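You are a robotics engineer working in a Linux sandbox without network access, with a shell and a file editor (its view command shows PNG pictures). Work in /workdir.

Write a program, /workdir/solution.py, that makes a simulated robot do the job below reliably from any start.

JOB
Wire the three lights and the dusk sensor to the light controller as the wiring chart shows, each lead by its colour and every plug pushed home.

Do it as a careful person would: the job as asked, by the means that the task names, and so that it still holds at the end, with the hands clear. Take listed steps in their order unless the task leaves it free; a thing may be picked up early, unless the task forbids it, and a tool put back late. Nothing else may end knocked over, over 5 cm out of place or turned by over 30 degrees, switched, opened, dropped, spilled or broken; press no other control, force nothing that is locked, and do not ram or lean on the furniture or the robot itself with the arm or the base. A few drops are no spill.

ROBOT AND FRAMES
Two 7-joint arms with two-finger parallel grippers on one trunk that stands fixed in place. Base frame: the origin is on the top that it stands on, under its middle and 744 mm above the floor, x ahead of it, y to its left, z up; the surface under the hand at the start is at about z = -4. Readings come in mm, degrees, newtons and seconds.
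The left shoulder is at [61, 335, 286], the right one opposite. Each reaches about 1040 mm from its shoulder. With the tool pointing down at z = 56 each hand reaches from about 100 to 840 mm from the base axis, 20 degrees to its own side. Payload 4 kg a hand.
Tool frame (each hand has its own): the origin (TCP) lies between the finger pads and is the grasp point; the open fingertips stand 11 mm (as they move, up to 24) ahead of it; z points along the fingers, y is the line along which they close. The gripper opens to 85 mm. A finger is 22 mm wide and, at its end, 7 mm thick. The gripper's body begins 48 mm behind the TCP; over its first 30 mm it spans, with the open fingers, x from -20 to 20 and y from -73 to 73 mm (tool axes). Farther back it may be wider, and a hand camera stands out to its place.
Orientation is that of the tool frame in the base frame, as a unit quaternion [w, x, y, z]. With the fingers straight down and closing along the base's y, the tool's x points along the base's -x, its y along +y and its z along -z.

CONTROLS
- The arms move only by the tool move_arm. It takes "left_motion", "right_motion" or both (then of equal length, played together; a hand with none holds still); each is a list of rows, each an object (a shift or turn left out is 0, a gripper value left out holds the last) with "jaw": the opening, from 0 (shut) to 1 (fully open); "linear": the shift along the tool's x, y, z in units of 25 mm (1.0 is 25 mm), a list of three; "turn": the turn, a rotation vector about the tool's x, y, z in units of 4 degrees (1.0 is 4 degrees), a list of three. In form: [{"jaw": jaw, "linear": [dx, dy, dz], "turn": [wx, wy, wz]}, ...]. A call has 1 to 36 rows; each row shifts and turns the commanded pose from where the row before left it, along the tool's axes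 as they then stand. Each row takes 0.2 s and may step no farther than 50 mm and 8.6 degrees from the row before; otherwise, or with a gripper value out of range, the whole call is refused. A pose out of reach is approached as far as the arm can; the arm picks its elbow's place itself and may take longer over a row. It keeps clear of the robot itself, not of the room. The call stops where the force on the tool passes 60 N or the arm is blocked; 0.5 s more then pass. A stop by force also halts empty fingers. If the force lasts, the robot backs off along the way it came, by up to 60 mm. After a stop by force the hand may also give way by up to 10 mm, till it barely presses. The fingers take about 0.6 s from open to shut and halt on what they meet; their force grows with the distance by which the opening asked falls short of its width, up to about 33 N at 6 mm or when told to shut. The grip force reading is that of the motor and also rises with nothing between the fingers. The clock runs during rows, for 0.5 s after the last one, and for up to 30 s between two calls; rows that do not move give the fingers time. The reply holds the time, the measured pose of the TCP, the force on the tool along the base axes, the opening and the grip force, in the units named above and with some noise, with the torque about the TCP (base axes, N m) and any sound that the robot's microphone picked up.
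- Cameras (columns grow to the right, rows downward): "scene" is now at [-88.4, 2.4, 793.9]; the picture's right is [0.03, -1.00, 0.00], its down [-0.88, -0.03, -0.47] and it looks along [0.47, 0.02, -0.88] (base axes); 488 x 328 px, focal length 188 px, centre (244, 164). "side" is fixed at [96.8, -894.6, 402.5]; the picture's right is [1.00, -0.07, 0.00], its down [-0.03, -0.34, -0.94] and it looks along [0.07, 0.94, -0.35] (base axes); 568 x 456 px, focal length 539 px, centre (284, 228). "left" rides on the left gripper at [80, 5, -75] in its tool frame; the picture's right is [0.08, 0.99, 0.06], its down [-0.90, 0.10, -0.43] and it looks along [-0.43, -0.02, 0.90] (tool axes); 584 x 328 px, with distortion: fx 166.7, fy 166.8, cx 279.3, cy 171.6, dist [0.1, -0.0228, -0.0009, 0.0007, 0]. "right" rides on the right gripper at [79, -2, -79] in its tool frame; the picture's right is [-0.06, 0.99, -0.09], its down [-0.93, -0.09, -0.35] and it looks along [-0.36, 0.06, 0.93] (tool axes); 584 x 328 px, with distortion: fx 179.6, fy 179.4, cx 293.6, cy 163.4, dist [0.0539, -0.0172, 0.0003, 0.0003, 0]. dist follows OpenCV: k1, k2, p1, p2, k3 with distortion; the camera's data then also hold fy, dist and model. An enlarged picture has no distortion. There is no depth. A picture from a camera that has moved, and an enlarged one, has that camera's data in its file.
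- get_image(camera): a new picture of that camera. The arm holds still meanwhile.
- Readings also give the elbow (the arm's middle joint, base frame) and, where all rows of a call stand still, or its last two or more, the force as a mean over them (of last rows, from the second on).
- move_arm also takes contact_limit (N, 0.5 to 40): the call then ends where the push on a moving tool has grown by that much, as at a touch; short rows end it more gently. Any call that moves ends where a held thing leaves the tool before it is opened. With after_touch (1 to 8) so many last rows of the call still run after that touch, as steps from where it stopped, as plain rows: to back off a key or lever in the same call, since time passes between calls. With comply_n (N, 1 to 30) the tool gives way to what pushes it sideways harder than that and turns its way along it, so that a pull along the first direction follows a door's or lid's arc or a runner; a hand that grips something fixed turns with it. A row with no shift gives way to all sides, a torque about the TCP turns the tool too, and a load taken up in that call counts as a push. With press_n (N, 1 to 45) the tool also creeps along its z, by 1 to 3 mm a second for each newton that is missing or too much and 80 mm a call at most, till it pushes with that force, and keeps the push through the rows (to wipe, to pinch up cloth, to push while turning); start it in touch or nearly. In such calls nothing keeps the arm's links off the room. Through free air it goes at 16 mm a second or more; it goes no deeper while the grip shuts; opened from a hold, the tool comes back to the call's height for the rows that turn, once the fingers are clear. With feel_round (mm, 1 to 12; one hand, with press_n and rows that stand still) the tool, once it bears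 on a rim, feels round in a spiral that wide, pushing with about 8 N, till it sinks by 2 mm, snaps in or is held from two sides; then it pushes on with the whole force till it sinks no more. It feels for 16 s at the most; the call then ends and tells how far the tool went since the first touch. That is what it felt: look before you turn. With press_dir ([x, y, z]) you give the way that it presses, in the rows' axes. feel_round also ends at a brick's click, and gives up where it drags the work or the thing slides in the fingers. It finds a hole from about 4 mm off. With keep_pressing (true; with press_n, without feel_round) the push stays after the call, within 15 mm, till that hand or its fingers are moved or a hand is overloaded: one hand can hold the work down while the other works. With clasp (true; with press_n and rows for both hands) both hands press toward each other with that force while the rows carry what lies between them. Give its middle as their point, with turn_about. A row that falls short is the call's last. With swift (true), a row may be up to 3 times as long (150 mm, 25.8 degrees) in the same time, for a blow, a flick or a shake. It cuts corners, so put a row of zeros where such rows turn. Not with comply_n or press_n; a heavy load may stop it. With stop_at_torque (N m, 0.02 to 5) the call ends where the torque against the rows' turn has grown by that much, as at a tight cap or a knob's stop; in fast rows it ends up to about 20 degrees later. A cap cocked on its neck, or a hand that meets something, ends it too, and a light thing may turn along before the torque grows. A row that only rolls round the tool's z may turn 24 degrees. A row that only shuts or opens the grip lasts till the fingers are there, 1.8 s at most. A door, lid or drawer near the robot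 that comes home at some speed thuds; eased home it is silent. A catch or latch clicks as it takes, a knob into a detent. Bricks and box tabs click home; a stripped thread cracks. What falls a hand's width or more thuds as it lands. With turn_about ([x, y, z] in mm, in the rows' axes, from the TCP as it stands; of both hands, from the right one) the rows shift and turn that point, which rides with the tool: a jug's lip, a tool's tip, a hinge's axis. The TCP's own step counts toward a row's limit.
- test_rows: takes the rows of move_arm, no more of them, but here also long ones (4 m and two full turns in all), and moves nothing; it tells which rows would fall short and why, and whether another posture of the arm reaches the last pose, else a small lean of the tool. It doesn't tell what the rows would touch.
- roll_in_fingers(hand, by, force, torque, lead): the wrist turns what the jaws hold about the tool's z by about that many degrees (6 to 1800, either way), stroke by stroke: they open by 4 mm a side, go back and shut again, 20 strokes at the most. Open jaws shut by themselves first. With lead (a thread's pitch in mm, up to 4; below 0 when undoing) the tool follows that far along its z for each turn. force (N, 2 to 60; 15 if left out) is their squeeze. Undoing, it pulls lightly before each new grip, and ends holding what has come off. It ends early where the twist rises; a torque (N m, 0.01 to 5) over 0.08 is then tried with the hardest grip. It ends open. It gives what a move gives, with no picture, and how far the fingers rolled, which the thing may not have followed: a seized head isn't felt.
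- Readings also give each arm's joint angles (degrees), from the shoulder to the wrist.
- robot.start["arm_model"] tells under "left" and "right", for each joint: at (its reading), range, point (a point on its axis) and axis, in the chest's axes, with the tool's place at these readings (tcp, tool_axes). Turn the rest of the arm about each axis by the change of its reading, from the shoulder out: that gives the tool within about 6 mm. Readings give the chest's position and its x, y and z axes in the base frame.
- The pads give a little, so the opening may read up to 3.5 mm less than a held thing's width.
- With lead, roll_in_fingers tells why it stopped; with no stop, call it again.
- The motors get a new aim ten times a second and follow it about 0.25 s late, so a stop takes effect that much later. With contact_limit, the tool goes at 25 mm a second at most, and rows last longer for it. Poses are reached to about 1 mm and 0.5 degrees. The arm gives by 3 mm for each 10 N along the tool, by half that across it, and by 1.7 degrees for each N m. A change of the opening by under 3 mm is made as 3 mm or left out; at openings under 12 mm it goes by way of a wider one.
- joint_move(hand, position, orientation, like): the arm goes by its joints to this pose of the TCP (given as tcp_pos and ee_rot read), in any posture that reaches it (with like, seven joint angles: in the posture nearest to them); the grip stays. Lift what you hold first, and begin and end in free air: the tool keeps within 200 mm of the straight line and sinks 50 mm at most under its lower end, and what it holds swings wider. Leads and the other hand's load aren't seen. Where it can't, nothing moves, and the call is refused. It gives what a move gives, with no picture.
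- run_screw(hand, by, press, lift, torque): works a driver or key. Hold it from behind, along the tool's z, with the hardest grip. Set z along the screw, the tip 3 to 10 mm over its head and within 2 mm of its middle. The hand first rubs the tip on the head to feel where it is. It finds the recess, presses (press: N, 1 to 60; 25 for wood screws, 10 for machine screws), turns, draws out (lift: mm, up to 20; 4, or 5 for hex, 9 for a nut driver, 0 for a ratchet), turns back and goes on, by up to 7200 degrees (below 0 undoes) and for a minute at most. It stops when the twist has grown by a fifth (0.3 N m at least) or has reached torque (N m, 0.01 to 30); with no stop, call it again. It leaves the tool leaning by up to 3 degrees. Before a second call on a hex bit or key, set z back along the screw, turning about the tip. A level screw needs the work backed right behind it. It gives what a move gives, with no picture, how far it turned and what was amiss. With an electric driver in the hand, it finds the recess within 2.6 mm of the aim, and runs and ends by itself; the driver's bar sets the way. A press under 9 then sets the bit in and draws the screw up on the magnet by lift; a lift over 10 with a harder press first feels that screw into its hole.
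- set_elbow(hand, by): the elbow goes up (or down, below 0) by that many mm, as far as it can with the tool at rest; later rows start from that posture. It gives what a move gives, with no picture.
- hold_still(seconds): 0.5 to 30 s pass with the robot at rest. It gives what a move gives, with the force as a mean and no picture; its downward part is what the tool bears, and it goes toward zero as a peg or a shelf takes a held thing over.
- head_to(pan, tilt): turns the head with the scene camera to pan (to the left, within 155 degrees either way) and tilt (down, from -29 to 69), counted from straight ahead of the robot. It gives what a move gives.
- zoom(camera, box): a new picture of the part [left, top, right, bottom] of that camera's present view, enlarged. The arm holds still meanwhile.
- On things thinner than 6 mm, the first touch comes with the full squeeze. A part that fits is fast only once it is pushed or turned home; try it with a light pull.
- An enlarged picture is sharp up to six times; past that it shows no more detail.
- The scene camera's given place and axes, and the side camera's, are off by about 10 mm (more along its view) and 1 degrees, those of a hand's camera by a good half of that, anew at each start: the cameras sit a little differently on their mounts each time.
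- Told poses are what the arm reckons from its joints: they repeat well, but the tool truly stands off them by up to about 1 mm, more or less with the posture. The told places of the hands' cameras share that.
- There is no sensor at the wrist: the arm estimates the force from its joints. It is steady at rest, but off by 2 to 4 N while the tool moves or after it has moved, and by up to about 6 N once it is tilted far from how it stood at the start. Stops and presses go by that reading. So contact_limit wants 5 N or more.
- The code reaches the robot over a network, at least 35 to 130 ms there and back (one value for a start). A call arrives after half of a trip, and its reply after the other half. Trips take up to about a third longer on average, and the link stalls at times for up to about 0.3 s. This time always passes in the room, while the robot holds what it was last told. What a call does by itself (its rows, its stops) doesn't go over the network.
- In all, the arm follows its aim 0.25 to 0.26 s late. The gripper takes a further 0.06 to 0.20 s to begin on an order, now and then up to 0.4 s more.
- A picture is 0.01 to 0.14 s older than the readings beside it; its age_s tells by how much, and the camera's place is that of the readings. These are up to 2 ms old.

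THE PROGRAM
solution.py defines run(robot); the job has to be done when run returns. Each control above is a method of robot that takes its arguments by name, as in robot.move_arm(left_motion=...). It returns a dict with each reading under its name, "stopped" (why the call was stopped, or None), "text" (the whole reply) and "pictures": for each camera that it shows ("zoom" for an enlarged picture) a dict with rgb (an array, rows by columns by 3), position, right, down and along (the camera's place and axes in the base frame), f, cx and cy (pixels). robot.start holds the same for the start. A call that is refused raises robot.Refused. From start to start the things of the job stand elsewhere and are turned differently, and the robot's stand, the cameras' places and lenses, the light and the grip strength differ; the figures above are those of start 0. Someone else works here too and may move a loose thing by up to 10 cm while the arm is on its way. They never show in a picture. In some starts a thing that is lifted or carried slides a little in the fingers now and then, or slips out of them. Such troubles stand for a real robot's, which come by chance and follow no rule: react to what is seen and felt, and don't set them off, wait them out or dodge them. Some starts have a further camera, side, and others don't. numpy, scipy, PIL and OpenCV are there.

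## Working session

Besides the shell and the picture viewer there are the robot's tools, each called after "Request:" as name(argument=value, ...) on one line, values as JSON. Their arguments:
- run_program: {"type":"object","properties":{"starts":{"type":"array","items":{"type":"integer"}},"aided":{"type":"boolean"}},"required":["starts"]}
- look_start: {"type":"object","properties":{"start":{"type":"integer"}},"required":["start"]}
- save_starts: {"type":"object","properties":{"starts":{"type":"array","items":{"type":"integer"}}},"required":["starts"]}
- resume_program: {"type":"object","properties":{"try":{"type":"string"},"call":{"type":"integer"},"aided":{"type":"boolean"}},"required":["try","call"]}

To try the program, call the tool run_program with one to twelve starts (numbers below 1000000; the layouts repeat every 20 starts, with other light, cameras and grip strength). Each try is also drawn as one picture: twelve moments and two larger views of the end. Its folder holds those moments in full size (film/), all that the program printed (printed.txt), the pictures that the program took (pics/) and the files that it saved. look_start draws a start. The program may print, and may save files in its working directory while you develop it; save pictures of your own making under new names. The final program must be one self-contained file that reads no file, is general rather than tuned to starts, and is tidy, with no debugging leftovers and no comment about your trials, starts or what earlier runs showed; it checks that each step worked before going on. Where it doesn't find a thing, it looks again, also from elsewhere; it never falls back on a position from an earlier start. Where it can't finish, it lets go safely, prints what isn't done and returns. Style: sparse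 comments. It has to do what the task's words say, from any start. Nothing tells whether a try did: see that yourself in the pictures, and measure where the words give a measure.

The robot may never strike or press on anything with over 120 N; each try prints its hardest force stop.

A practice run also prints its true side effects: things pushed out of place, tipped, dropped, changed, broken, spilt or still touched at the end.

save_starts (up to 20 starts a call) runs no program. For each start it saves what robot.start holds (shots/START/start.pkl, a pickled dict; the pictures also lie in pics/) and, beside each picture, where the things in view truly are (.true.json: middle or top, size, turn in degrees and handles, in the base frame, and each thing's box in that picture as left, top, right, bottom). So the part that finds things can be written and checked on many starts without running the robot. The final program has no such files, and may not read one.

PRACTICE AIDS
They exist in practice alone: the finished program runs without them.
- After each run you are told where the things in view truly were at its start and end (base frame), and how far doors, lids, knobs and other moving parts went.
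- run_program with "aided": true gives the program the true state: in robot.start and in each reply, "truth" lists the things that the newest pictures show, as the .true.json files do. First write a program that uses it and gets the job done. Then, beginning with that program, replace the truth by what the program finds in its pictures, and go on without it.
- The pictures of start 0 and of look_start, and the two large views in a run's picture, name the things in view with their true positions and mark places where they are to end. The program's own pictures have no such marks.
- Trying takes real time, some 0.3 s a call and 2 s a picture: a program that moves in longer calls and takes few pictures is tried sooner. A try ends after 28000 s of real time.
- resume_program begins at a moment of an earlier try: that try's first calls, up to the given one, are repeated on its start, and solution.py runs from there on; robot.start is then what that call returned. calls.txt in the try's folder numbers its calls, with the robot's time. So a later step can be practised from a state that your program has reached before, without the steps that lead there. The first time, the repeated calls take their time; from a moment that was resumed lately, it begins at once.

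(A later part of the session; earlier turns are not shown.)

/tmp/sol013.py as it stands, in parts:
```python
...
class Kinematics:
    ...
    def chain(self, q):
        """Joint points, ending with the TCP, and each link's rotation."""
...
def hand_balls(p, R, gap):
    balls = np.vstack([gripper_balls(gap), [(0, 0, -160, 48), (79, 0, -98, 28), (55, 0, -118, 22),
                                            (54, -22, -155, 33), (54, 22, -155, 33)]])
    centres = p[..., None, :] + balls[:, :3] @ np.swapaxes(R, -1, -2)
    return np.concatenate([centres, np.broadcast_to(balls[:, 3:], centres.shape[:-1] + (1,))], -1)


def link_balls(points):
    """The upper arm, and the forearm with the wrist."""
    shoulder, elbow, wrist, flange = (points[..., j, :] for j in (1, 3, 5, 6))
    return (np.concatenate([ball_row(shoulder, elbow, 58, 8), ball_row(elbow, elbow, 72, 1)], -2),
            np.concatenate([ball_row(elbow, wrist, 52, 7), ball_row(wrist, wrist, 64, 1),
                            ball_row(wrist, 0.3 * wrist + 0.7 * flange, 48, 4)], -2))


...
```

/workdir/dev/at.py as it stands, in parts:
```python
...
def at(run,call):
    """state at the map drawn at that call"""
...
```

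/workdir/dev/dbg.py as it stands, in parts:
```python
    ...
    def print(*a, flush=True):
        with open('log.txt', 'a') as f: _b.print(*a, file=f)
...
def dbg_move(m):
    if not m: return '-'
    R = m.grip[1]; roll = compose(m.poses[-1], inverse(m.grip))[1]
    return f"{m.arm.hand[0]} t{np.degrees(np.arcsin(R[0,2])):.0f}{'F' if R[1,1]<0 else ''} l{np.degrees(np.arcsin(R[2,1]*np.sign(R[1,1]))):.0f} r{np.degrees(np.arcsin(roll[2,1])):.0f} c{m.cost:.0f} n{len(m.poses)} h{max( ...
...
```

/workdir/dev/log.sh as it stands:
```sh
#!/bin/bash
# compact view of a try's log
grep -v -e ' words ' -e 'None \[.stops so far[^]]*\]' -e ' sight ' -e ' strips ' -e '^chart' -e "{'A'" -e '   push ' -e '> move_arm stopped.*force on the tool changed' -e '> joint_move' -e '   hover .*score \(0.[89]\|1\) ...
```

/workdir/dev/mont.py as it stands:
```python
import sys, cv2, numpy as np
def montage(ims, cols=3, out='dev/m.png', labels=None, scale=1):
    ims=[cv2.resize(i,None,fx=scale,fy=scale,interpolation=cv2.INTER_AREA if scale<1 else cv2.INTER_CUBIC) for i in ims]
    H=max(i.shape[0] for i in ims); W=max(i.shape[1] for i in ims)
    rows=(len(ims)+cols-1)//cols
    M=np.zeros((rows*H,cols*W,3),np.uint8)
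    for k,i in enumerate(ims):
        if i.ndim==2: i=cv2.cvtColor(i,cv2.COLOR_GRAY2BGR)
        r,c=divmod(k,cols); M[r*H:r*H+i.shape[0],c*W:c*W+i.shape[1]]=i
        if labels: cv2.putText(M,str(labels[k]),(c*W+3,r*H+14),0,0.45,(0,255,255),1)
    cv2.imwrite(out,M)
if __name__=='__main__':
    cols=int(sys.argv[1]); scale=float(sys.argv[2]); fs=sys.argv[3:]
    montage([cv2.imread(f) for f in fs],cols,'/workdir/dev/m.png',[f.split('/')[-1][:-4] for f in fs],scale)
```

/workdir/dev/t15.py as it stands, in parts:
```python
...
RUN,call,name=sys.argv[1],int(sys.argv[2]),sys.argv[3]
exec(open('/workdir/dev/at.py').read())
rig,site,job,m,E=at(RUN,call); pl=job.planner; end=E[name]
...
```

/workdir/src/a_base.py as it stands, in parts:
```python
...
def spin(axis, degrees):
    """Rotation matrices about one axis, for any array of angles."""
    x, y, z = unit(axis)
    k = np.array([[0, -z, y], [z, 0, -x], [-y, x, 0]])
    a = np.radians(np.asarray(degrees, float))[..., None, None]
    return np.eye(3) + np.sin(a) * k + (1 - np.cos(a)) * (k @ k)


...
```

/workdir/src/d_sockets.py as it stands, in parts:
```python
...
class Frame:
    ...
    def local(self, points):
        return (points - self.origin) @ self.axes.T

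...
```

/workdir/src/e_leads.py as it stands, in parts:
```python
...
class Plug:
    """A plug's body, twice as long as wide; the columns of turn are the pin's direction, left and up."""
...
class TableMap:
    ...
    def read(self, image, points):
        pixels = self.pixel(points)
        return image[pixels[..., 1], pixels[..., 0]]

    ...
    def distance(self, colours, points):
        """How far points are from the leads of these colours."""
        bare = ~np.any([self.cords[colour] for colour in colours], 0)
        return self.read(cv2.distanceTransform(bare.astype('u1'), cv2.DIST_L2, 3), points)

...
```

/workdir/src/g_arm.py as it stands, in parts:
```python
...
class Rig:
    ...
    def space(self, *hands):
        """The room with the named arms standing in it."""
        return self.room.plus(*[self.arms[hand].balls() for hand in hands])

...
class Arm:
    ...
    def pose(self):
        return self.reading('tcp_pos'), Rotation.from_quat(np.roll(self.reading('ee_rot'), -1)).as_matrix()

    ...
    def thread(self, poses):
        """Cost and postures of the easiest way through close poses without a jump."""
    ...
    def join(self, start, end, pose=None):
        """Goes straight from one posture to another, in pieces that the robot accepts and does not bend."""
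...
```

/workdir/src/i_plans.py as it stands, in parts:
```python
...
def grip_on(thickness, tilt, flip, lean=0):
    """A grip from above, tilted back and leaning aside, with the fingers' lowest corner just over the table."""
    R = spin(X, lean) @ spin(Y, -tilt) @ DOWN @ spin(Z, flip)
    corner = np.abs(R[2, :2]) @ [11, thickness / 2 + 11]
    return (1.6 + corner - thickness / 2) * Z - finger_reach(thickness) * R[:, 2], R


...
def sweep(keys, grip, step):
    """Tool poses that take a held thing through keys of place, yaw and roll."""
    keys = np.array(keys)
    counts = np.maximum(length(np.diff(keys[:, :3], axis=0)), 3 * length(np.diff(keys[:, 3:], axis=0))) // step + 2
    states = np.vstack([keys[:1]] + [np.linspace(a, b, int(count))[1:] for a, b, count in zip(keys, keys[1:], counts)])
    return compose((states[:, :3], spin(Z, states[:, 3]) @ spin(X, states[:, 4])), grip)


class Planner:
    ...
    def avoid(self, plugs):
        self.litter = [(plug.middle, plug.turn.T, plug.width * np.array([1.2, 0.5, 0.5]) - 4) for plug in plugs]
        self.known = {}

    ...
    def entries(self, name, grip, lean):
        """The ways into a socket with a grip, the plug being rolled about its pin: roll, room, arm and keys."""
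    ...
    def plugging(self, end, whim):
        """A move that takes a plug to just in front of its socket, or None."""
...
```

```bash
cd /workdir && cat > dev/t30.py <<'EOF'
import sys
exec(open('/workdir/dev/at.py').read())
rig,site,job,m,E=at('028_start277',132)
P=job.planner; P.avoid([])
b=site.bench
print('posts',b.local(rig.posts)[:,:2].round().tolist(),{n:b.local(s.origin).round().tolist() for n,s in site.sockets.items()})
for name in ('SENSOR','SPOT','C','D'):
    print(name)
    for tilt,flip in itertools.product((0,10,20,30,40),(0,180)):
        grip=grip_on(site.width,tilt,flip,0)
        ent=list(P.entries(name,grip,0))
        out={}
        for roll,room,arm,keys in ent:
            c=arm.thread(list(zip(*sweep(keys,grip,46))))[0]
            if np.isfinite(c): out.setdefault(arm.hand[0],[]).append(f'{roll}:{int(c)}/{room:.0f}')
        if out and name in('SENSOR','SPOT'): print(' ',tilt,flip,{k:' '.join(v[::2]) for k,v in out.items()})
    if name in ('SENSOR','SPOT'):
        t=time.time()
        for inward in (-60,-100,-160,-240):
            row=[]
            for left in range(150,-451,-50):
                place=b.at(inward,left)
                cs=[]
                for yaw in range(0,360,45):
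                    plug=Plug(E[name].colour,np.append(place[:2],rig.table+site.width/2),spin(Z,yaw),site.width)
                    mv=P.plugging(replace(E[name],plug=plug),0)
                    if mv: cs.append((mv.cost,yaw,dbg_move(mv)))
                if cs: print('   pad',inward,left,[y for c,y,d in cs],min(cs)[1:],flush=True)
        print(time.time()-t)
EOF
timeout 570 python3 dev/t30.py
```

```text
posts [[-188.0, 497.0], [-180.0, -163.0], [-244.0, 166.0]] {'A': [0.0, 76.0, 38.0], 'B': [0.0, 25.0, 38.0], 'C': [0.0, -25.0, 38.0], 'D': [0.0, -76.0, 38.0], 'POST': [0.0, 320.0, 38.0], 'SENSOR': [0.0, -320.0, 38.0], 'SPOT': [0.0, -200.0, 38.0], 'STEP': [0.0, 200.0, 38.0]}
SENSOR
  10 0 {'r': '25:45/5 35:26/5 45:37/5 55:55/5'}
  10 180 {'r': '25:35/5 35:16/5 45:28/5 55:46/5'}
  20 0 {'r': '30:45/6 40:31/6 50:46/6'}
  20 180 {'r': '30:37/6 40:23/6 50:37/6'}
  30 0 {'r': '30:59/8 40:39/8 50:49/8'}
  30 180 {'r': '30:52/8 40:32/8 50:41/8'}
  40 0 {'r': '35:62/9 45:50/9 55:66/1'}
  40 180 {'r': '35:56/9 45:43/9 55:59/1'}
   pad -60 150 [45, 90, 225, 315] (45, 'r t10 l0 r30 c119 n26 h354')
   pad -60 100 [0, 45, 90, 135, 180, 225, 270, 315] (315, 'r t10 l0 r25 c144 n23 h389')
   pad -60 50 [0, 45, 90, 135, 180, 225, 270, 315] (315, 'r t20F l-0 r30 c129 n24 h328')
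   pad -60 0 [0, 45, 90, 135, 180, 225, 270, 315] (270, 'r t20F l8 r22 c177 n24 h346')
   pad -60 -50 [0, 180, 225, 270] (270, 'r t30F l8 r37 c217 n23 h365')
   pad -60 -100 [0] (0, 'l t5F l-8 r-37 c260 n12 h81')
   pad -60 -300 [45, 90] (45, 'r t35 l8 r32 c123 n8 h79')
   pad -60 -350 [45, 90, 135] (45, 'r t30 l0 r35 c75 n8 h79')
   pad -60 -400 [0, 45, 90, 135, 180, 225] (45, 'r t25 l0 r30 c59 n8 h82')
   pad -60 -450 [0, 45, 90, 135, 180, 225, 270, 315] (45, 'r t20 l0 r30 c50 n9 h82')
   pad -100 150 [45, 90, 135, 180, 225, 270, 315] (225, 'r t15F l-0 r30 c143 n27 h319')
   pad -100 100 [0, 45, 90, 135, 180, 225, 270, 315] (225, 'r t20F l-0 r30 c121 n28 h371')
   pad -100 50 [0, 45, 90, 135, 180, 225, 270, 315] (270, 'r t20F l-0 r30 c130 n23 h315')
   pad -100 0 [0, 45, 90, 135, 180, 225, 270, 315] (225, 'r t20F l-0 r45 c131 n26 h405')
   pad -100 -50 [0, 180, 225, 270, 315] (270, 'r t30F l-0 r30 c172 n23 h354')
   pad -100 -250 [90] (90, 'r t40F l-0 r45 c186 n30 h349')
   pad -100 -300 [45, 90, 135] (45, 'r t40 l0 r45 c95 n11 h74')
   pad -100 -350 [45, 90, 135, 180] (45, 'r t30 l0 r35 c74 n8 h79')
   pad -100 -400 [0, 45, 90, 135, 180] (45, 'r t25 l0 r30 c59 n8 h82')
   pad -100 -450 [0, 45, 90, 135, 180, 225, 315] (45, 'r t20 l0 r30 c51 n9 h82')
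   pad -160 100 [180] (180, 'r t30F l-8 r63 c248 n26 h362')
   pad -160 50 [0, 45, 90, 135, 180, 225, 270, 315] (225, 'r t20F l-0 r30 c163 n25 h416')
   pad -160 0 [0, 45, 135, 180, 225, 270, 315] (225, 'r t25F l-0 r30 c180 n27 h380')
   pad -160 -50 [0, 270, 315] (270, 'r t35F l-0 r50 c237 n25 h430')
   pad -160 -250 [90, 135] (90, 'r t40F l-0 r45 c179 n30 h388')
   pad -160 -300 [45, 90, 135] (45, 'r t40 l0 r35 c87 n9 h90')
   pad -160 -350 [0, 45, 90, 135, 180] (45, 'r t25 l0 r35 c70 n8 h79')
   pad -160 -400 [0, 45, 90, 135, 180] (45, 'r t25 l0 r30 c58 n9 h82')
   pad -160 -450 [0, 45, 90, 135, 180, 225, 315] (45, 'r t20 l0 r30 c51 n9 h82')
   pad -240 50 [0, 180, 225, 270, 315] (0, 'r t25F l-0 r35 c132 n26 h436')
   pad -240 0 [270, 315] (270, 'l t5F l-8 r-37 c227 n22 h321')
   pad -240 -250 [0, 45, 90] (45, 'r t40 l0 r35 c86 n11 h101')
   pad -240 -300 [0, 45, 90, 135] (45, 'r t30 l0 r35 c75 n11 h79')
   pad -240 -350 [0, 45, 90, 135] (45, 'r t25 l0 r30 c63 n11 h82')
   pad -240 -400 [0, 45, 90, 135, 180] (45, 'r t20 l0 r30 c53 n11 h82')
   pad -240 -450 [0, 45, 90, 135, 180, 225, 315] (45, 'r t20 l0 r30 c49 n11 h82')
162.75951099395752
SPOT
  10 180 {'l': '-50:46/3 -40:49/5 -30:76/5'}
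  20 0 {'r': '55:84/6'}
  20 180 {'l': '-55:55/4'}
   pad -60 150 [0, 45, 90, 225, 315] (315, 'l t10F l-0 r-30 c108 n13 h81')
   pad -60 100 [0, 45, 90, 135, 180, 225, 270, 315] (315, 'l t10F l-0 r-30 c103 n12 h81')
   pad -60 50 [0, 45, 90, 135, 180, 225, 270, 315] (180, 'l t10F l-0 r-35 c108 n16 h79')
   pad -60 0 [0, 45, 90, 135, 180, 225, 270, 315] (180, 'l t10F l-0 r-30 c107 n18 h121')
   pad -60 -50 [0, 135, 180, 225, 270, 315] (315, 'l t15F l-0 r-45 c113 n11 h74')
   pad -60 -100 [0, 180, 225, 270, 315] (180, 'l t10F l-0 r-35 c110 n17 h230')
   pad -60 -250 [225] (225, 'l t15F l8 r-53 c184 n15 h92')
   pad -60 -350 [45, 90] (45, 'r t20 l8 r47 c130 n11 h74')
   pad -60 -400 [45, 90, 135, 180] (45, 'r t20 l0 r55 c86 n11 h72')
   pad -60 -450 [0, 45, 90, 135, 180] (45, 'r t20 l0 r55 c77 n11 h72')
   pad -100 150 [45, 90, 135, 180, 225, 270, 315] (225, 'l t10F l-0 r-30 c103 n15 h81')
   pad -100 100 [0, 45, 90, 135, 180, 225, 270, 315] (225, 'l t10F l-0 r-30 c101 n15 h81')
   pad -100 50 [0, 45, 90, 135, 180, 225, 270, 315] (225, 'l t10F l-0 r-30 c106 n16 h88')
   pad -100 0 [0, 45, 90, 135, 180, 225, 270, 315] (225, 'l t10F l-0 r-30 c103 n15 h148')
   pad -100 -50 [0, 90, 135, 180, 225, 270, 315] (270, 'l t10F l-0 r-35 c106 n12 h79')
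   pad -100 -100 [180, 270] (270, 'l t20F l-0 r-55 c130 n12 h72')
   pad -100 -350 [45, 90] (45, 'r t20 l8 r47 c132 n11 h74')
   pad -100 -400 [45, 90, 135, 180] (45, 'r t20 l0 r55 c87 n11 h72')
   pad -100 -450 [0, 45, 90, 135, 180] (45, 'r t20 l0 r55 c77 n11 h72')
   pad -160 100 [90, 135, 180] (180, 'l t20F l-0 r-55 c140 n19 h72')
   pad -160 50 [0, 45, 90, 135, 180, 225, 270, 315] (225, 'l t10F l-0 r-30 c103 n15 h83')
   pad -160 0 [0, 45, 90, 135, 180, 225, 270, 315] (225, 'l t10F l-0 r-30 c104 n15 h93')
   pad -160 -50 [0, 180, 225, 270, 315] (315, 'l t15F l-0 r-40 c122 n11 h84')
   pad -160 -350 [45] (45, 'r t20 l8 r47 c133 n11 h74')
   pad -160 -400 [0, 45, 90, 135, 180] (45, 'r t20 l0 r55 c86 n11 h72')
   pad -160 -450 [0, 45, 90, 135, 180] (45, 'r t20 l0 r55 c77 n11 h72')
   pad -240 50 [0, 45, 135, 180, 225, 270, 315] (180, 'l t15F l-0 r-40 c105 n17 h91')
   pad -240 0 [0, 45, 135, 180, 225, 270, 315] (180, 'l t10F l-0 r-30 c97 n21 h273')
   pad -240 -50 [0, 45, 180, 225, 270, 315] (270, 'l t15F l-0 r-50 c119 n15 h167')
   pad -240 -350 [45] (45, 'r t20 l0 r55 c98 n11 h72')
   pad -240 -400 [0, 45, 90, 135] (45, 'r t20 l0 r55 c83 n11 h72')
   pad -240 -450 [0, 45, 90, 135, 180, 315] (45, 'r t20 l0 r55 c76 n12 h72')
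77.77160406112671
C
D
```

```bash
cd /workdir && awk -F'[][ ]' '($2>=481 && $2<=530) || ($2>=589 && $2<=600)' runs/028_start277/log.txt | grep -v -e rank -e ' ends ' | cut -c1-210; grep -h "meet the robot" runs/02[48]_*/log.txt | wc -l; grep -l "meet the robot" runs/0*/log.txt | tr '\n' ' '
```

```text
[481 761s]   snag SENSOR 0.0 True
[481 761s] try yellow SENSOR plug r t25 l0 r30 c231 n28 h420
[484 770s]   hover yellow score 0.94 fill 1.0 w 15.05 [-1.7 -1.4 -0.1] [-0.1  0.4 -1.8] true None
[484 770s]   beside 0 inf
[489 778s]   grip 0 15.5 [-1.3  1.1  1.6] [-0.3 -0.3  0.6]
[490 781s]   resync [ 77.9  29.6  13.7 132.9 -14.9  44.4   4.9] [ 66.   29.6  -2.3 132.5  -5.7  42.6  -6.9]
[493 787s]   resync [ 72.7  16.3  -1.1 128.1  -1.9  61.4 -18.4] [ 62.   16.9 -14.2 127.9   1.1  61.3 -23.1]
[496 793s]   resync [ 64.9   7.5 -16.2 120.2   1.7  80.5 -30.5] [ 54.    8.6 -28.5 119.9   2.9  80.6 -32.5]
[499 799s]   resync [ 57.1   2.7 -28.7 110.1   3.1  98.8 -37. ] [ 46.    3.5 -40.8 109.9   3.6  98.8 -38.1]
[502 803s]   resync [ 52.9  -5.8 -45.1 113.5  11.8 101.2 -19.2] [ 26.  -11.5 -63.7 113.4  10.4  99.2  -9.2]
[505 808s]   resync [ 51.3 -30.3 -42.7 120.   15.6  95.7  19.2] [ 42.  -35.3 -43.2 119.9  13.7  93.4  29. ]
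[507 811s]   resync [ 57.1 -43.2 -33.7 122.6  17.2  92.9  39.1] [ 50.  -46.5 -32.7 122.5  15.3  90.7  47.2]
[509 814s]   resync [ 65.4 -53.8 -23.8 123.4  18.7  92.   56.4] [ 58.  -56.7 -21.8 123.6  16.8  89.2  65. ]
[511 816s]   resync [ 72.8 -64.1 -14.  122.7  20.2  92.1  73.9] [ 66.  -65.3 -10.8 122.6  18.1  89.4  82. ]
[513 819s]   resync [ 80.2 -71.5  -4.2 119.2  20.8  94.2  90.4] [ 70.  -72.    1.9 119.4  17.3  89.9 102.6]
[515 822s]   resync [ 83.3 -76.7   7.6 114.   19.   95.7 110.5] [ 74.  -75.1  14.6 114.2  15.1  92.2 122.1]
[517 826s]   resync [ 72.9 -79.9  16.7 118.1  17.5  93.4 124.2] [ 62.  -76.2  25.2 118.5  13.2  89.4 138.4]
[519 830s]   resync [ 63.3 -81.8  26.2 122.1  18.   91.  137.5] [ 54.  -76.8  34.1 122.3  14.2  87.3 150.5]
[521 835s]   resync [ 84.9 -93.1   6.9 124.6  24.6 105.  110. ] [ 50.  -78.6  40.9 125.6  17.9  85.8 157.5]
[522 836s]   > move_arm None ["right hand out of reach, approached as far as the arm can: row 1 (row 1: the arm would meet the robot's body; short by 14.0 mm and 1.0 degrees)"]
[522 836s]   ease right off [-1.9 18.2 37.5] 1.76 F [0.6 2.7 2. ] q [ 84.9 -93.1   6.9 124.6  24.6 105.  110. ] plan None
[589 950s]   snag SENSOR 0.0 True
[589 950s] try yellow SENSOR plug r t20F l-0 r55 c166 n26 h426
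[592 958s]   hover yellow score 0.96 fill 1.0 w 14.84 [-1.5 -2.9 -0. ] [ 0.5 -0.1 10.5] true None
[592 958s]   beside 0 31.52
10
runs/028_start277/log.txt 
```

```bash
cd /workdir && bash dev/log.sh 024_start257 140 | head -70
```

```text
the left hand finds no place to look from
[41] outlier D 97.74
the left hand finds no place to look from
[148] snag B 0.0 False
[148] draw blue B at 367 C [-239 -39] > [-66 128] s-32 w-423 to [-263 -180] then 300 snag 0 l t0 l-6 c35 n11 h71 1
[192] snag B 0.0 False
[192] draw blue B at 208 C [-131 -8] > [-91 229] s34 w-1 to [-164 34] then 33 snag 0 l t0 l6 c35 n11 h71 1
[231] snag B 0.0 True
[231] try blue B plug l t10F l-0 r-10 c75 n12 h88
[250] hole 0.01 [-0 -2.4 2.8]
[285] snag POST 0.0 False
[285] draw blue POST at 0 P [-167 263] > [-152 321] s0 w53 to [-152 321] then 80 snag 0 r t-15F l0 c56 n7 h72 1
[321] snag POST 0.0 True
[321] try blue POST plug r t30 l0 r5 c55 n14 h102
[384] snag STEP 120.29 False
[384] draw red STEP at 0 P [-69 343] > [-239 340] s0 w-92 to [-239 340] then 92 snag 0 r t0 l-16 c44 n9 h75 1
[421] snag STEP 0.0 True
[421] try red STEP plug r t20 l0 r-15 c109 n14 h128
[477] snag A 0.0 False
[477] draw red A at 184 C [-132 -48] > [-90 117] s-22 w-53 to [-112 -66] then 38 snag 0 l t0F l6 c57 n9 h71 1
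the right hand finds no place to look from
the left hand finds no place to look from
no hand can look there
[518] snag A 0.0 False
[518] draw red A at 75 C [-107 -12] > [-216 6] s-5 w74 to [-140 7] then 28 snag 0 l t0 l0 c23 n8 h70 1
the red cord is not where it was
the right hand finds no place to look from
the left hand finds no place to look from
no hand can look there
[547] snag A 0.0 False
[547] draw red A at 101 C [-131 -5] > [-232 38] s27 w85 to [-133 19] then 25 snag 0 l t0 l0 c23 n8 h70 1
the red cord is not where it was
the right hand finds no place to look from
the left hand finds no place to look from
no hand can look there
[576] snag A 0.0 False
[576] draw red A at 133 C [-153 18] > [-255 60] s32 w128 to [-129 14] then 24 snag 0 l t0 l-6 c29 n8 h71 1
the red cord is not where it was
the right hand finds no place to look from
the left hand finds no place to look from
no hand can look there
[605] snag A 0.0 False
[605] draw red A at 163 C [-171 42] > [-224 70] s23 w82 to [-89 -7] then 52 snag 0 l t0 l0 c35 n7 h70 1
[642] snag A 0.0 False
[642] try red A plug -
[642] snag SPOT 0.0 False
[642] draw white SPOT at 273 C [-77 -15] > [-83 225] s2 w-162 to [-63 -47] then 147 snag 0 l t0 l0 c31 n11 h70 1
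[678] snag SPOT 0.0 True
[678] try white SPOT plug l t10F l-0 r-35 c121 n11 h79
[696] held white score 0.66 fill 0.13 w 15.27 [1.1 0.3 -0.5] [-0.9 2 -0.5] true None
[696] held white score 0.69 fill 0.07 w 15.29 [1.2 0.5 -0.8] [-1.7 4.3 -0.2] true None
[696] hole 0.01 [-0 2.8 -3 ]
[712] > move_arm  the arm was blocked
[734] snag D 279.76 True
[734] draw white D at 0 P [-109 284] > [-108 344] s0 w-174 to [-108 344] then 42 snag 0 r t0 l0 c38 n7 h70 1
a cord lies over the white plug
[755] snag D 279.53 False
[755] draw white D at 222 C [-121 66] > [-168 29] s-33 w-186 to [-110 237] then 66 snag 0 l t0 l0 c24 n8 h70 1
[765] cord grip 0.0 [-0.5 -1.7 -1.2] 3.96
the white cord was not gripped well
[784] snag D 280.02 False
[784] draw white D at 242 C [-119 45] > [-87 -6] s11 w-183 to [-110 231] then 101 snag 0 l t0 l0 c43 n7 h70 1
[794] cord grip 0.0 [-0.3 -2.8 1.7] 3.06
the white cord was not gripped well
[817] snag D 279.97 False
[817] draw white D at 43 C [-110 243] > [-216 271] s-70 w-128 to [-173 276] then 67 snag 0 r t0 l0 c25 n10 h70 1
[833] ease right off [2.4 -6.8 -1.8] 1.2 F [3.2 -9.9 -1.4] q [85.3 35.5 -8.2 108.3 8 37.9 -64.9] plan None
the right hand was stopped:  touch
[859] snag D 0.0 False
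[859] draw white D at 0 P [-196 270] > [-137 283] s-45 w84 to [-137 283] then 73 snag 0 r t0F l-0 c20 n8 h70 3
```

```bash
cd /workdir && awk -F'[][ ]' '($2>=736 && $2<=760) || ($2>=806 && $2<=830)' runs/028_start277/log.txt | grep -v -e rank -e ' ends ' | cut -c1-170; cat > dev/t31.py <<'EOF'
exec(open('/workdir/dev/at.py').read())
for call,hand,q in [(736,'left',[84.4,52,-0.7,94.8,-67,-16.9,-18.7]),(481,'right',[84.9,-93.1,6.9,124.6,24.6,105,110])]:
    rig,site,job,m,E=at('028_start277',call)
    arm=rig.arms[hand]; q=np.array(q); sp=rig.space(arm.other)
    up,fore=link_balls(arm.kin.chain(q)[0]); hb=hand_balls(*arm.kin.pose(q),16)
    print('other',rig.arms[arm.other].q, arm.kin.limits.T)
    for n,b in (('upper',up),('fore',fore),('hand',hb[-12:])):
        print(n,'stand',(rig.stand.distance(b[:,:3])-b[:,3]).round(),'all',(sp.distance(b[:,:3])-b[:,3]).round())
    print(arm.kin.chain(q)[0].round())
EOF
python3 dev/t31.py
```

```text
[736 1199s]   snag SPOT 0.0 True
[736 1199s] try white SPOT plug l t15F l-0 r-40 c111 n12 h77
[739 1207s]   hover white score 1.0 fill 1.0 w 15.44 [1.7 0.5 0. ] [-0.3  0.4  2.7] true None
[739 1207s]   beside 0 27.98
[744 1215s]   grip 0 15.5 [-0.2  0.7 -0.1] [ 0.4 -0.2  1. ]
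[755 1233s]   held white score 0.67 fill 0.2 w 14.4 [-1.3 -0.8 -0.1] [-4.4  0.3 -0.3] true None
[755 1233s]   held white score 0.9 fill 0.2 w 15.22 [-4.4 -0.6 -8.8] [-2.9  7.9 -0.1] true None
[755 1233s]   hole 0.01 [-0.  -2.1  1.9]
[756 1234s]   > move_arm None ["left hand out of reach, approached as far as the arm can: row 2 (row 2: the arm would meet the robot's body; short by 8.0 mm and 4.0 degre
[756 1234s]   ease left off [-0.1 -5.  -6.7] 4.74 F [-0.2  0.5 -0.7] q [ 84.4  52.   -0.7  94.8 -67.  -16.9 -18.7] plan None
[757 1235s]   push 0.71 short 10.83 F [0.  0.6 0.5] turn 4.74
[758 1236s]   push 3.69 short 10.21 F [-0.  -1.   1.7] turn 0.22
[759 1237s]   push 6.73 short 9.91 F [0.  1.9 3.3] turn 0.41
[760 1238s]   push 9.81 short 9.31 F [0.  0.4 2.3] turn 0.45
[806 1289s]   snag SPOT 0.0 True
[806 1289s] try white SPOT plug l t20F l-0 r-55 c137 n12 h73
[807 1295s]   > joint_move None ['stops so far: 1']
[808 1297s]   > joint_move None ['stops so far: 1']
[809 1297s]   hover white score 1.0 fill 1.0 w 15.41 [ 0.8 -0.7  0. ] [-0.  -0.  -0.6] true None
[809 1297s]   beside 0 23.82
[810 1298s]   > move_arm None ['stops so far: 1']
[811 1300s]   > move_arm None ['stops so far: 1']
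[812 1302s]   > move_arm None ['stops so far: 1']
[813 1304s]   > move_arm None ['stops so far: 1']
[814 1306s]   > move_arm None ['stops so far: 1']
[814 1306s]   grip 0 15.5 [ 0.   0.8 -0.9] [ 0.  -0.3 -0.4]
[815 1308s]   > move_arm None ['stops so far: 1']
[816 1309s]   > move_arm None ['stops so far: 1']
[817 1310s]   > move_arm None ['stops so far: 1']
[818 1312s]   > move_arm None ['stops so far: 1']
[819 1313s]   > move_arm None ['stops so far: 1']
[820 1314s]   > move_arm None ['stops so far: 1']
[821 1315s]   > move_arm None ['stops so far: 1']
[822 1317s]   > move_arm None ['stops so far: 1']
[823 1318s]   > move_arm None ['stops so far: 1']
[824 1320s]   > move_arm None ['stops so far: 1']
[824 1320s]   brace 31.75 34.13
[825 1322s]   > joint_move None ['stops so far: 1']
[825 1322s]   brace 34.65 38.69
[826 1323s]   > joint_move None ['stops so far: 1']
[826 1323s]   brace 39.13 46.59
[827 1325s]   > joint_move None ['stops so far: 1']
[828 1325s]   held white score 0.6 fill 0.33 w 14.67 [-0.2 -0.7 -0.3] [-2.9  0.2 -0.4] true None
[828 1325s]   held white score 0.64 fill 0.37 w 15.26 [-1.9 -0.7 -6.5] [-1.2  6.2 -0.5] true None
[829 1326s]   > move_arm None ['stops so far: 1']
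[830 1327s]   > move_arm None ['stops so far: 1']
other [ -20.   -14.8    0.    59.7    0.    95.2 -120. ] [[-175. -126. -175.    2. -175. -117. -175.]
 [ 175.  126.  175.  145.  175.  117.  175.]]
upper stand [-121.  -66.   -6.   54.  114.  106.  100.  106.   92.] all [-121.  -66.   -6.   54.  114.  106.  100.  106.   92.]
fore stand [112. 106. 104. 107. 115.  76.  44.  32.  48.  34.  29.  20.] all [112. 106. 104. 107. 115.  76.  44.  32.  48.  34.  29.  20.]
hand stand [ 71.  56.  60.  58.  26.  16.   0.  15. 112.  92.  87.  71.] all [29. 30. 33. 38. 26. 16.  0. 15. 36. 54. 60. 71.]
[[  60.  330.  158.]
 [  65.  331.  286.]
 [  88.  166.  415.]
 [  98.    1.  545.]
 [ 100. -114.  371.]
 [ 104. -172.  282.]
 [ 157. -271.  158.]
 [ 202. -356.   53.]]
other [   1.7  -15.1    0.8   59.9    0.7   95.  -120.3] [[-175. -126. -175.    2. -175. -117. -175.]
 [ 175.  126.  175.  145.  175.  117.  175.]]
upper stand [-121.  -66.   -6.   54.  115.  175.  235.  295.  281.] all [-121.  -66.   -6.   54.  115.  175.  235.  290.  276.]
fore stand [301. 274. 252. 236. 228. 228. 236. 224. 240. 204. 170. 137.] all [296. 274. 252. 236. 228. 228. 236. 224. 240. 204. 170. 137.]
hand stand [ 75.  71.  88.  99.  70.  83. 121. 111.  42.  74. 102.  90.] all [ 75.  71.  88.  99.  70.  83. 121. 111.  42.  74. 102.  90.]
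[[  60. -330.  158.]
 [  65. -331.  286.]
 [  53. -540.  275.]
 [  28. -749.  264.]
 [  52. -642.  441.]
 [  67. -588.  531.]
 [ 128. -489.  410.]
 [ 181. -406.  307.]]
```

```bash
cd /workdir && grep -H 'held white' runs/01[6-9]_*/log.txt runs/02[0-8]_*/log.txt | sed -e 's/runs\///' -e 's/\/log.txt:/ /' -e 's/ true.*//' -e 's/ [0-9]*s\]/]/' -e 's/  */ /g' -e 's/held white//' | awk '$4<0.85 || $6<0.6' | cut -c1-120; grep -h 'held white' runs/01[6-9]_*/log.txt runs/02[0-8]_*/log.txt | wc -l; echo; grep -H 'held [ryb]' runs/02[48]_*/log.txt | sed -e 's/runs\///' -e 's/\/log.txt:/ /' -e 's/ true.*//' -e 's/ [0-9]*s\]/]/' -e 's/  */ /g' -e 's/held //' | awk '$5<0.8' | cut -c1-120; grep -h 'held [ryb]' runs/02[48]_*/log.txt | wc -l
```

```text
016_start212 [430]  score 0.93 fill 0.37 w 14.81 [-0.1 0.2 -1.3] [ 0.2 -3.5 0. ]
016_start212 [512]  score 0.93 fill 0.5 w 14.76 [-0. 0. -1.2] [-0.1 -0.7 0.1]
016_start225 [643]  score 0.88 fill 0.2 w 15.56 [1. 0.2 0.2] [0.6 0.1 0.1]
016_start225 [722]  score 0.96 fill 0.37 w 15.42 [ 0.2 -0.1 -0.1] [-0.4 -5.5 0.6]
016_start227 [170]  score 0.85 fill 0.1 w 16.42 [-0.1 0.7 -0.6] [ 0.4 -0.4 0.4]
016_start229 [305]  score 0.84 fill 0.53 w 15.59 [ 0.3 -1.2 -0. ] [-0. -0.7 -2.3]
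016_start229 [403]  score 0.88 fill 0.37 w 15.82 [-0. -0.3 -0.5] [ 8.3 -0.2 -1.5]
016_start231 [239]  score 0.87 fill 0.5 w 15.59 [-0.1 1.7 -1.1] [ 6.4 -10.2 2. ]
016_start231 [299]  score 0.9 fill 0.4 w 15.49 [ 0.1 1.3 -0.4] [-0.3 -0.4 0.5]
016_start233 [126]  score 0.9 fill 0.27 w 16.51 [-0.1 -0.3 -1.3] [-0.3 -0.5 0.3]
016_start233 [209]  score 0.91 fill 0.37 w 16.46 [-0. -0.1 -0.9] [ 0.3 -0.7 0.1]
016_start234 [605]  score 0.93 fill 0.43 w 16.99 [0.6 0.7 0.5] [ 1. -0.3 0.1]
016_start235 [395]  score 0.93 fill 0.43 w 15.1 [-0. 0.3 -0.9] [ 1.1 -4.5 0.2]
016_start235 [437]  score 0.9 fill 0.1 w 15.0 [-0. 0.6 -0.8] [-0.9 -1. 0.2]
016_start236 [133]  score 0.84 fill 0.27 w 16.73 [-0. 0.2 -2. ] [-0.1 1.5 -0.1]
016_start236 [189]  score 0.93 fill 0.23 w 16.84 [-0.1 0.1 -0.5] [ 3.7 -0.2 0.9]
016_start237 [608]  score 0.69 fill 0.3 w 15.44 [-0.4 0.2 -0. ] [2.7 0.5 0.2]
016_start237 [702]  score 0.94 fill 0.2 w 15.39 [ 0.4 -0. 0.3] [ 0.6 -0.3 0.5]
016_start238 [681]  score 0.9 fill 0.47 w 15.38 [ 0.1 -0.2 -0.3] [ 0.1 -0.7 0.1]
016_start238 [727]  score 0.96 fill 0.43 w 15.24 [-0. -0.1 -1.1] [-0.1 -0.9 0. ]
024_start240 [238]  score 0.9 fill 0.27 w 14.72 [ 0.2 0.9 -0.3] [-0.1 -0. 0.2]
024_start240 [290]  score 0.9 fill 0.3 w 14.69 [-0.1 1.3 -1.6] [ 0.2 -0.2 0.7]
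024_start241 [399]  score 0.95 fill 0.53 w 16.43 [ 0.2 0.1 -0.2] [-0.3 -0.5 -0.4]
024_start242 [303]  score 0.95 fill 0.3 w 17.1 [-0.3 0.1 -1.1] [-0.2 -2.2 0.4]
024_start242 [396]  score 0.94 fill 0.43 w 17.24 [-0.3 -0.2 -0.6] [-0.1 -2.5 0.3]
024_start243 [94]  score 0.93 fill 0.4 w 15.31 [ 0.2 0.1 -0.1] [-0.6 -0.7 -1.8]
024_start243 [146]  score 0.88 fill 0.27 w 15.11 [-0.1 0.5 -1. ] [-0.3 -0.1 -0.3]
024_start244 [405]  score 0.9 fill 0.2 w 17.07 [ 0.2 -0.1 0.2] [-0.3 -0.3 0.2]
024_start245 [451]  score 0.97 fill 0.23 w 15.59 [-0.1 0.1 -1.2] [-0.5 -4. 0.5]
024_start245 [496]  score 0.96 fill 0.43 w 15.56 [ 0.1 -1.2 -0.4] [ 0.1 -0.4 0.1]
024_start247 [127]  score 0.82 fill 0.47 w 16.09 [-0.6 -0.6 -0.2] [ 0.1 0.1 -1. ]
024_start247 [284]  score 0.95 fill 0.1 w 16.59 [ 0.1 0.4 -0.3] [0.7 0.2 0.5]
024_start249 [105]  score 0.88 fill 0.37 w 15.94 [ 0.3 0.1 -0.1] [ 0.1 -0.7 -0.1]
024_start249 [199]  score 0.89 fill 0.37 w 15.92 [ 0.3 -0.3 -0.1] [-0.2 -0.4 0.2]
024_start251 [98]  score 0.84 fill 0.27 w 15.22 [ 0.1 0. -0.4] [-0.4 -1.2 -0.2]
024_start251 [108]  score 0.89 fill 0.33 w 15.12 [ 0.2 -0. -0.2] [-0.8 -0.1 -0.1]
024_start251 [160]  score 0.88 fill 0.23 w 15.35 [ 0. -0.1 -0.4] [-0.3 -1.5 0.1]
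024_start251 [169]  score 0.93 fill 0.23 w 15.34 [ 0.2 -0.2 -0.1] [ 0.1 -0.4 0. ]
024_start255 [242]  score 0.84 fill 0.17 w 14.93 [ 0. -0.1 -0.7] [-0.5 -0.8 0. ]
024_start255 [282]  score 0.9 fill 0.3 w 14.88 [ 0. 0.1 -0.5] [ 0.3 -1. -0.1]
024_start257 [696]  score 0.66 fill 0.13 w 15.27 [ 1.1 0.3 -0.5] [-0.9 2. -0.5]
024_start257 [696]  score 0.69 fill 0.07 w 15.29 [ 1.2 0.5 -0.8] [-1.7 4.3 -0.2]
024_start257 [917]  score 0.69 fill 0.8 w 15.83 [ 0.7 -0.5 -0.2] [-6.4 0.8 -1.8]
024_start259 [178]  score 0.93 fill 0.53 w 16.22 [ 0.2 -0.1 -0.1] [ 0.2 -0.4 0.1]
024_start259 [250]  score 0.96 fill 0.5 w 16.32 [-0. -0.1 -0.8] [-0.1 -0.5 0. ]
028_start261 [353]  score 0.93 fill 0.53 w 16.46 [ 0. 0.3 -0.5] [-0.2 -0.5 -0.3]
028_start261 [466]  score 0.91 fill 0.47 w 16.47 [-0. 0.3 -0.3] [-0.2 -0.1 -0.4]
028_start266 [480]  score 0.85 fill 0.4 w 14.0 [-3.1 -1.6 -0. ] [-1.7 1.7 -2.2]
028_start266 [490]  score 0.92 fill 0.43 w 13.93 [ 0.4 -1.4 -0.4] [-1.6 1. -2.1]
028_start266 [605]  score 0.9 fill 0.2 w 14.68 [ 0.2 0.3 -0.2] [ 0.3 -0. -0.2]
028_start267 [88]  score 0.92 fill 0.33 w 16.57 [ 0.2 0.3 -0.1] [-0.2 -0.4 -0.1]
028_start267 [165]  score 0.84 fill 0.17 w 16.66 [ 0.5 -1. 0.3] [ 0.6 -0.2 0.4]
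028_start268 [97]  score 0.86 fill 0.27 w 15.02 [ 0.2 0.3 -0.3] [ 0.6 -0.6 0. ]
028_start268 [155]  score 0.9 fill 0.23 w 15.43 [-0.4 0. -0.3] [-5.3 -0.4 -0.9]
028_start269 [101]  score 0.87 fill 0.4 w 15.73 [ 0.1 -1.2 -0.3] [ 1.2 -0.8 -3.9]
028_start269 [199]  score 0.93 fill 0.57 w 15.91 [ 0.2 -0.3 -0.2] [-0.9 0. -0.8]
028_start270 [90]  score 0.89 fill 0.2 w 15.34 [ 0.1 -0. -0.3] [ 0. -0.7 0.1]
028_start270 [141]  score 0.95 fill 0.57 w 15.12 [ 0. 0.3 -1. ] [ 0.4 1.8 -0. ]
028_start272 [225]  score 0.92 fill 0.43 w 14.87 [ 0.4 -1.2 0.5] [ 0.4 0.1 -0.2]
028_start272 [340]  score 0.39 fill 0.13 w 14.9 [-0.3 0.5 -2.9] [-0. 0.6 3.4]
028_start272 [340]  score 0.47 fill 0.3 w 14.94 [-0.8 1.5 -3.9] [-0.3 -6.7 -0.5]
028_start272 [372]  score 0.89 fill 0.23 w 14.71 [-0.1 1.1 -1.4] [-0.1 -1.1 -0.1]
028_start273 [361]  score 0.96 fill 0.23 w 16.69 [-0.2 0. -0.7] [-3.7 -0.3 -0.2]
028_start273 [465]  score 0.93 fill 0.33 w 16.37 [-0. 0.1 -1.6] [-0.2 0.8 0.1]
028_start274 [124]  score 0.92 fill 0.3 w 16.8 [-0.2 0.3 -1.1] [-1. -2.1 0. ]
028_start275 [271]  score 0.91 fill 0.33 w 15.11 [-0. -0.3 -0.8] [ 0. -0.4 -0.2]
028_start275 [388]  score 0.87 fill 0.2 w 15.18 [ 0.2 -0.3 -0. ] [-0.7 -0. -0.2]
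028_start276 [136]  score 0.93 fill 0.2 w 16.73 [0.3 0.2 0. ] [-4.7 0.1 -0.8]
028_start276 [205]  score 0.93 fill 0.2 w 16.83 [ 0.1 0.7 -0.1] [ 3.4 -0.1 0.9]
028_start277 [755]  score 0.67 fill 0.2 w 14.4 [-1.3 -0.8 -0.1] [-4.4 0.3 -0.3]
028_start277 [755]  score 0.9 fill 0.2 w 15.22 [-4.4 -0.6 -8.8] [-2.9 7.9 -0.1]
028_start277 [828]  score 0.6 fill 0.33 w 14.67 [-0.2 -0.7 -0.3] [-2.9 0.2 -0.4]
028_start277 [828]  score 0.64 fill 0.37 w 15.26 [-1.9 -0.7 -6.5] [-1.2 6.2 -0.5]
028_start277 [1002]  score 0.63 fill 0.2 w 14.83 [ 0.2 -0.9 -0.6] [-1.9 0.5 -1. ]
028_start277 [1002]  score 0.67 fill 0.47 w 15.31 [-2.8 -0.4 -1.8] [-3.1 -9.2 -0.4]
82

024_start240 [95] yellow score 0.78 fill 0.8 w 14.66 [ 0.1 0.8 -0.3] [ 0.5 -0.1 -0.3]
024_start245 [745] red score 0.63 fill 0.8 w 15.6 [ 0.5 -0.1 -0.4] [-0.7 1. -0.3]
024_start245 [745] red score 0.74 fill 1.0 w 15.55 [-8.1 -0.3 -0.2] [ -1.1 -16.7 -0.3]
024_start247 [906] yellow score 0.51 fill 0.9 w 16.68 [ 0.4 -0.3 -0.2] [-1.3 -0.2 0.4]
024_start247 [906] yellow score 0.51 fill 1.0 w 16.72 [-0.3 -0.3 1.4] [ -0.3 -14.8 0.4]
024_start247 [916] yellow score 0.5 fill 0.87 w 16.69 [ 0. -0.1 0. ] [ 0.3 -0.1 0. ]
024_start247 [916] yellow score 0.51 fill 0.97 w 16.72 [-0.5 -0.2 1.4] [ 0.7 -13. 0.1]
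024_start247 [929] yellow score 0.34 fill 0.6 w 16.67 [ 0.1 -0.2 -0.1] [-0.1 -0.1 0.2]
024_start247 [929] yellow score 0.4 fill 0.7 w 16.69 [-1.1 -0.1 1. ] [ -0.2 -15.3 0.3]
024_start255 [604] yellow score -0.02 fill 0.0 w 15.22 [0. 0. 0.] [-0. 0. -0.]
024_start255 [604] yellow score -0.0 fill 0.0 w 15.21 [0.5 0. 0.4] [-0. 0.5 -0. ]
024_start257 [1430] yellow score 0.76 fill 1.0 w 15.69 [-6. -0.3 0. ] [0.4 0.1 1. ]
024_start259 [133] red score 0.62 fill 0.4 w 16.36 [-0.2 0.4 0.1] [2.1 1.4 0. ]
024_start259 [133] red score 0.63 fill 0.4 w 16.31 [-0.4 0.3 -0.4] [1.3 4.1 0.1]
028_start266 [766] yellow score 0.75 fill 1.0 w 14.54 [-0.2 0.1 -2.5] [ -0.2 -14.6 -0.2]
028_start274 [507] yellow score 0.13 fill 0.0 w 17.03 [-0. 0. -0.] [-0.1 -0. -0. ]
028_start274 [507] yellow score 0.14 fill 0.0 w 17.03 [-0.4 -0. -0.4] [-0. -0.5 -0. ]
028_start275 [632] yellow score 0.01 fill 0.0 w 15.11 [ 0.1 -0.2 0.1] [0.1 0.1 0.1]
028_start275 [632] yellow score 0.06 fill 0.0 w 15.12 [-0.9 0. -0.7] [ 0. -0.5 -0. ]
161
```

```bash
cd /workdir && for r in 028_start266 028_start272 028_start269; do echo "== $r"; grep -B7 -A1 -E 'slid too far|sits badly|does not go into|heard: thud' runs/$r/log.txt | grep -v -e rank -e ' ends ' -e 'stops so far: [0-9]*.\]$' | cut -c1-170; done
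```

```text
== 028_start266
[243 393s]   snag POST 0.0 True
[243 393s] try blue POST plug r t20 l-8 r38 c145 n11 h81
[246 399s]   hover blue score 0.94 fill 1.0 w 14.46 [-0.5 -0.8 -0.1] [ 0.1 -0.8 -0.6] true None
[246 399s]   beside 0 21.96
[250 406s]   grip 0 14.9 [ 0.8 -0.6  4.1] [-0.4 -0.2  0.1]
[260 426s]   held blue score 0.89 fill 1.0 w 14.3 [ 0.  -0.5 -0.3] [ 0.  -0.7  0. ] true None
[260 426s]   hole 0.91 [ 0.  -0.2 -0.6]
the blue plug has slid too far in the fingers
== 028_start272
[321 531s]   snag D 0.0 True
[321 531s] try white D plug r t15 l0 r-5 c45 n12 h82
[324 545s]   hover white score 0.96 fill 1.0 w 14.97 [-0.1 -0.5 -0. ] [-0.  -0.8 -0.4] true None
[324 545s]   beside 0 25.24
[329 553s]   grip 0 15.2 [1.1 0.7 1.4] [ 0.2 -0.3 -0.6]
[340 575s]   held white score 0.39 fill 0.13 w 14.9 [-0.3  0.5 -2.9] [-0.   0.6  3.4] true None
[340 575s]   held white score 0.47 fill 0.3 w 14.94 [-0.8  1.5 -3.9] [-0.3 -6.7 -0.5] true None
the white plug sits badly in the fingers
== 028_start269
the blue plug does not go into POST
```

```bash
cd /workdir && grep -B60 'does not go into' runs/028_start269/log.txt | grep -v -e rank -e ' ends ' -e '   push ' | cut -c1-170 | tail -22; grep -B6 -A3 'heard: thud' runs/028_start269/log.txt | cut -c1-150; python3 dev/mont.py 3 0.7 $(ls runs/028_start272/d0340*held.jpg | head -1) $(ls runs/024_start245/d0745*held.jpg) $(ls runs/024_start259/d0133*held.jpg | head -1) $(ls runs/028_start266/d0766*held.jpg | head -1) $(ls runs/024_start257/d0917*held.jpg | head -1)
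```

```text
[706 1061s]   pushed 46.75 short 3.54 snap 0 off [1.5 1.9] strength 48.7
[707 1062s]   > move_arm None ['stops so far: 2']
[708 1063s]   > move_arm None ['stops so far: 2']
[709 1064s]   > move_arm None ['stops so far: 2']
[710 1065s]   > move_arm None ['stops so far: 2']
[711 1066s]   > move_arm None ['stops so far: 2']
[712 1068s]   > move_arm None ['stops so far: 2']
[713 1069s]   > move_arm None ['stops so far: 2']
[714 1070s]   > move_arm None ['stops so far: 2']
[715 1071s]   > move_arm None ['stops so far: 2']
[716 1072s]   > move_arm None ['stops so far: 2']
[717 1074s]   > move_arm None ['stops so far: 2']
[718 1075s]   > move_arm None ['stops so far: 2']
[719 1076s]   > move_arm None ['stops so far: 2']
[720 1077s]   > move_arm None ['stops so far: 2']
[721 1078s]   > move_arm None ['stops so far: 2']
[722 1080s]   > move_arm None ['stops so far: 2']
[723 1081s]   > move_arm None ['stops so far: 2']
[724 1082s]   > move_arm None ['stops so far: 2']
[725 1084s]   > move_arm None ['stops so far: 2']
[726 1089s]   > move_arm None ['left hand out of reach, approached as far as the arm can: row 6 (row 6: joint 4 at its end (1 is at the shoulder); short by 17.0 mm and 0.
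the blue plug does not go into POST
[722 1080s]   > move_arm None ['stops so far: 2']
[723 1081s]   > move_arm None ['stops so far: 2']
[724 1082s]   > move_arm None ['stops so far: 2']
[725 1084s]   > move_arm None ['stops so far: 2']
[726 1089s]   > move_arm None ['left hand out of reach, approached as far as the arm can: row 6 (row 6: joint 4 at its end (1 is at the shoulder); sho
the blue plug does not go into POST
[727 1090s]   > move_arm None ['heard: thud', 'stops so far: 2']
[728 1098s]   > move_arm None ['stops so far: 2']
[729 1105s]   > move_arm None ['stops so far: 2']
[730 1108s]   > joint_move None ['stops so far: 2']
```

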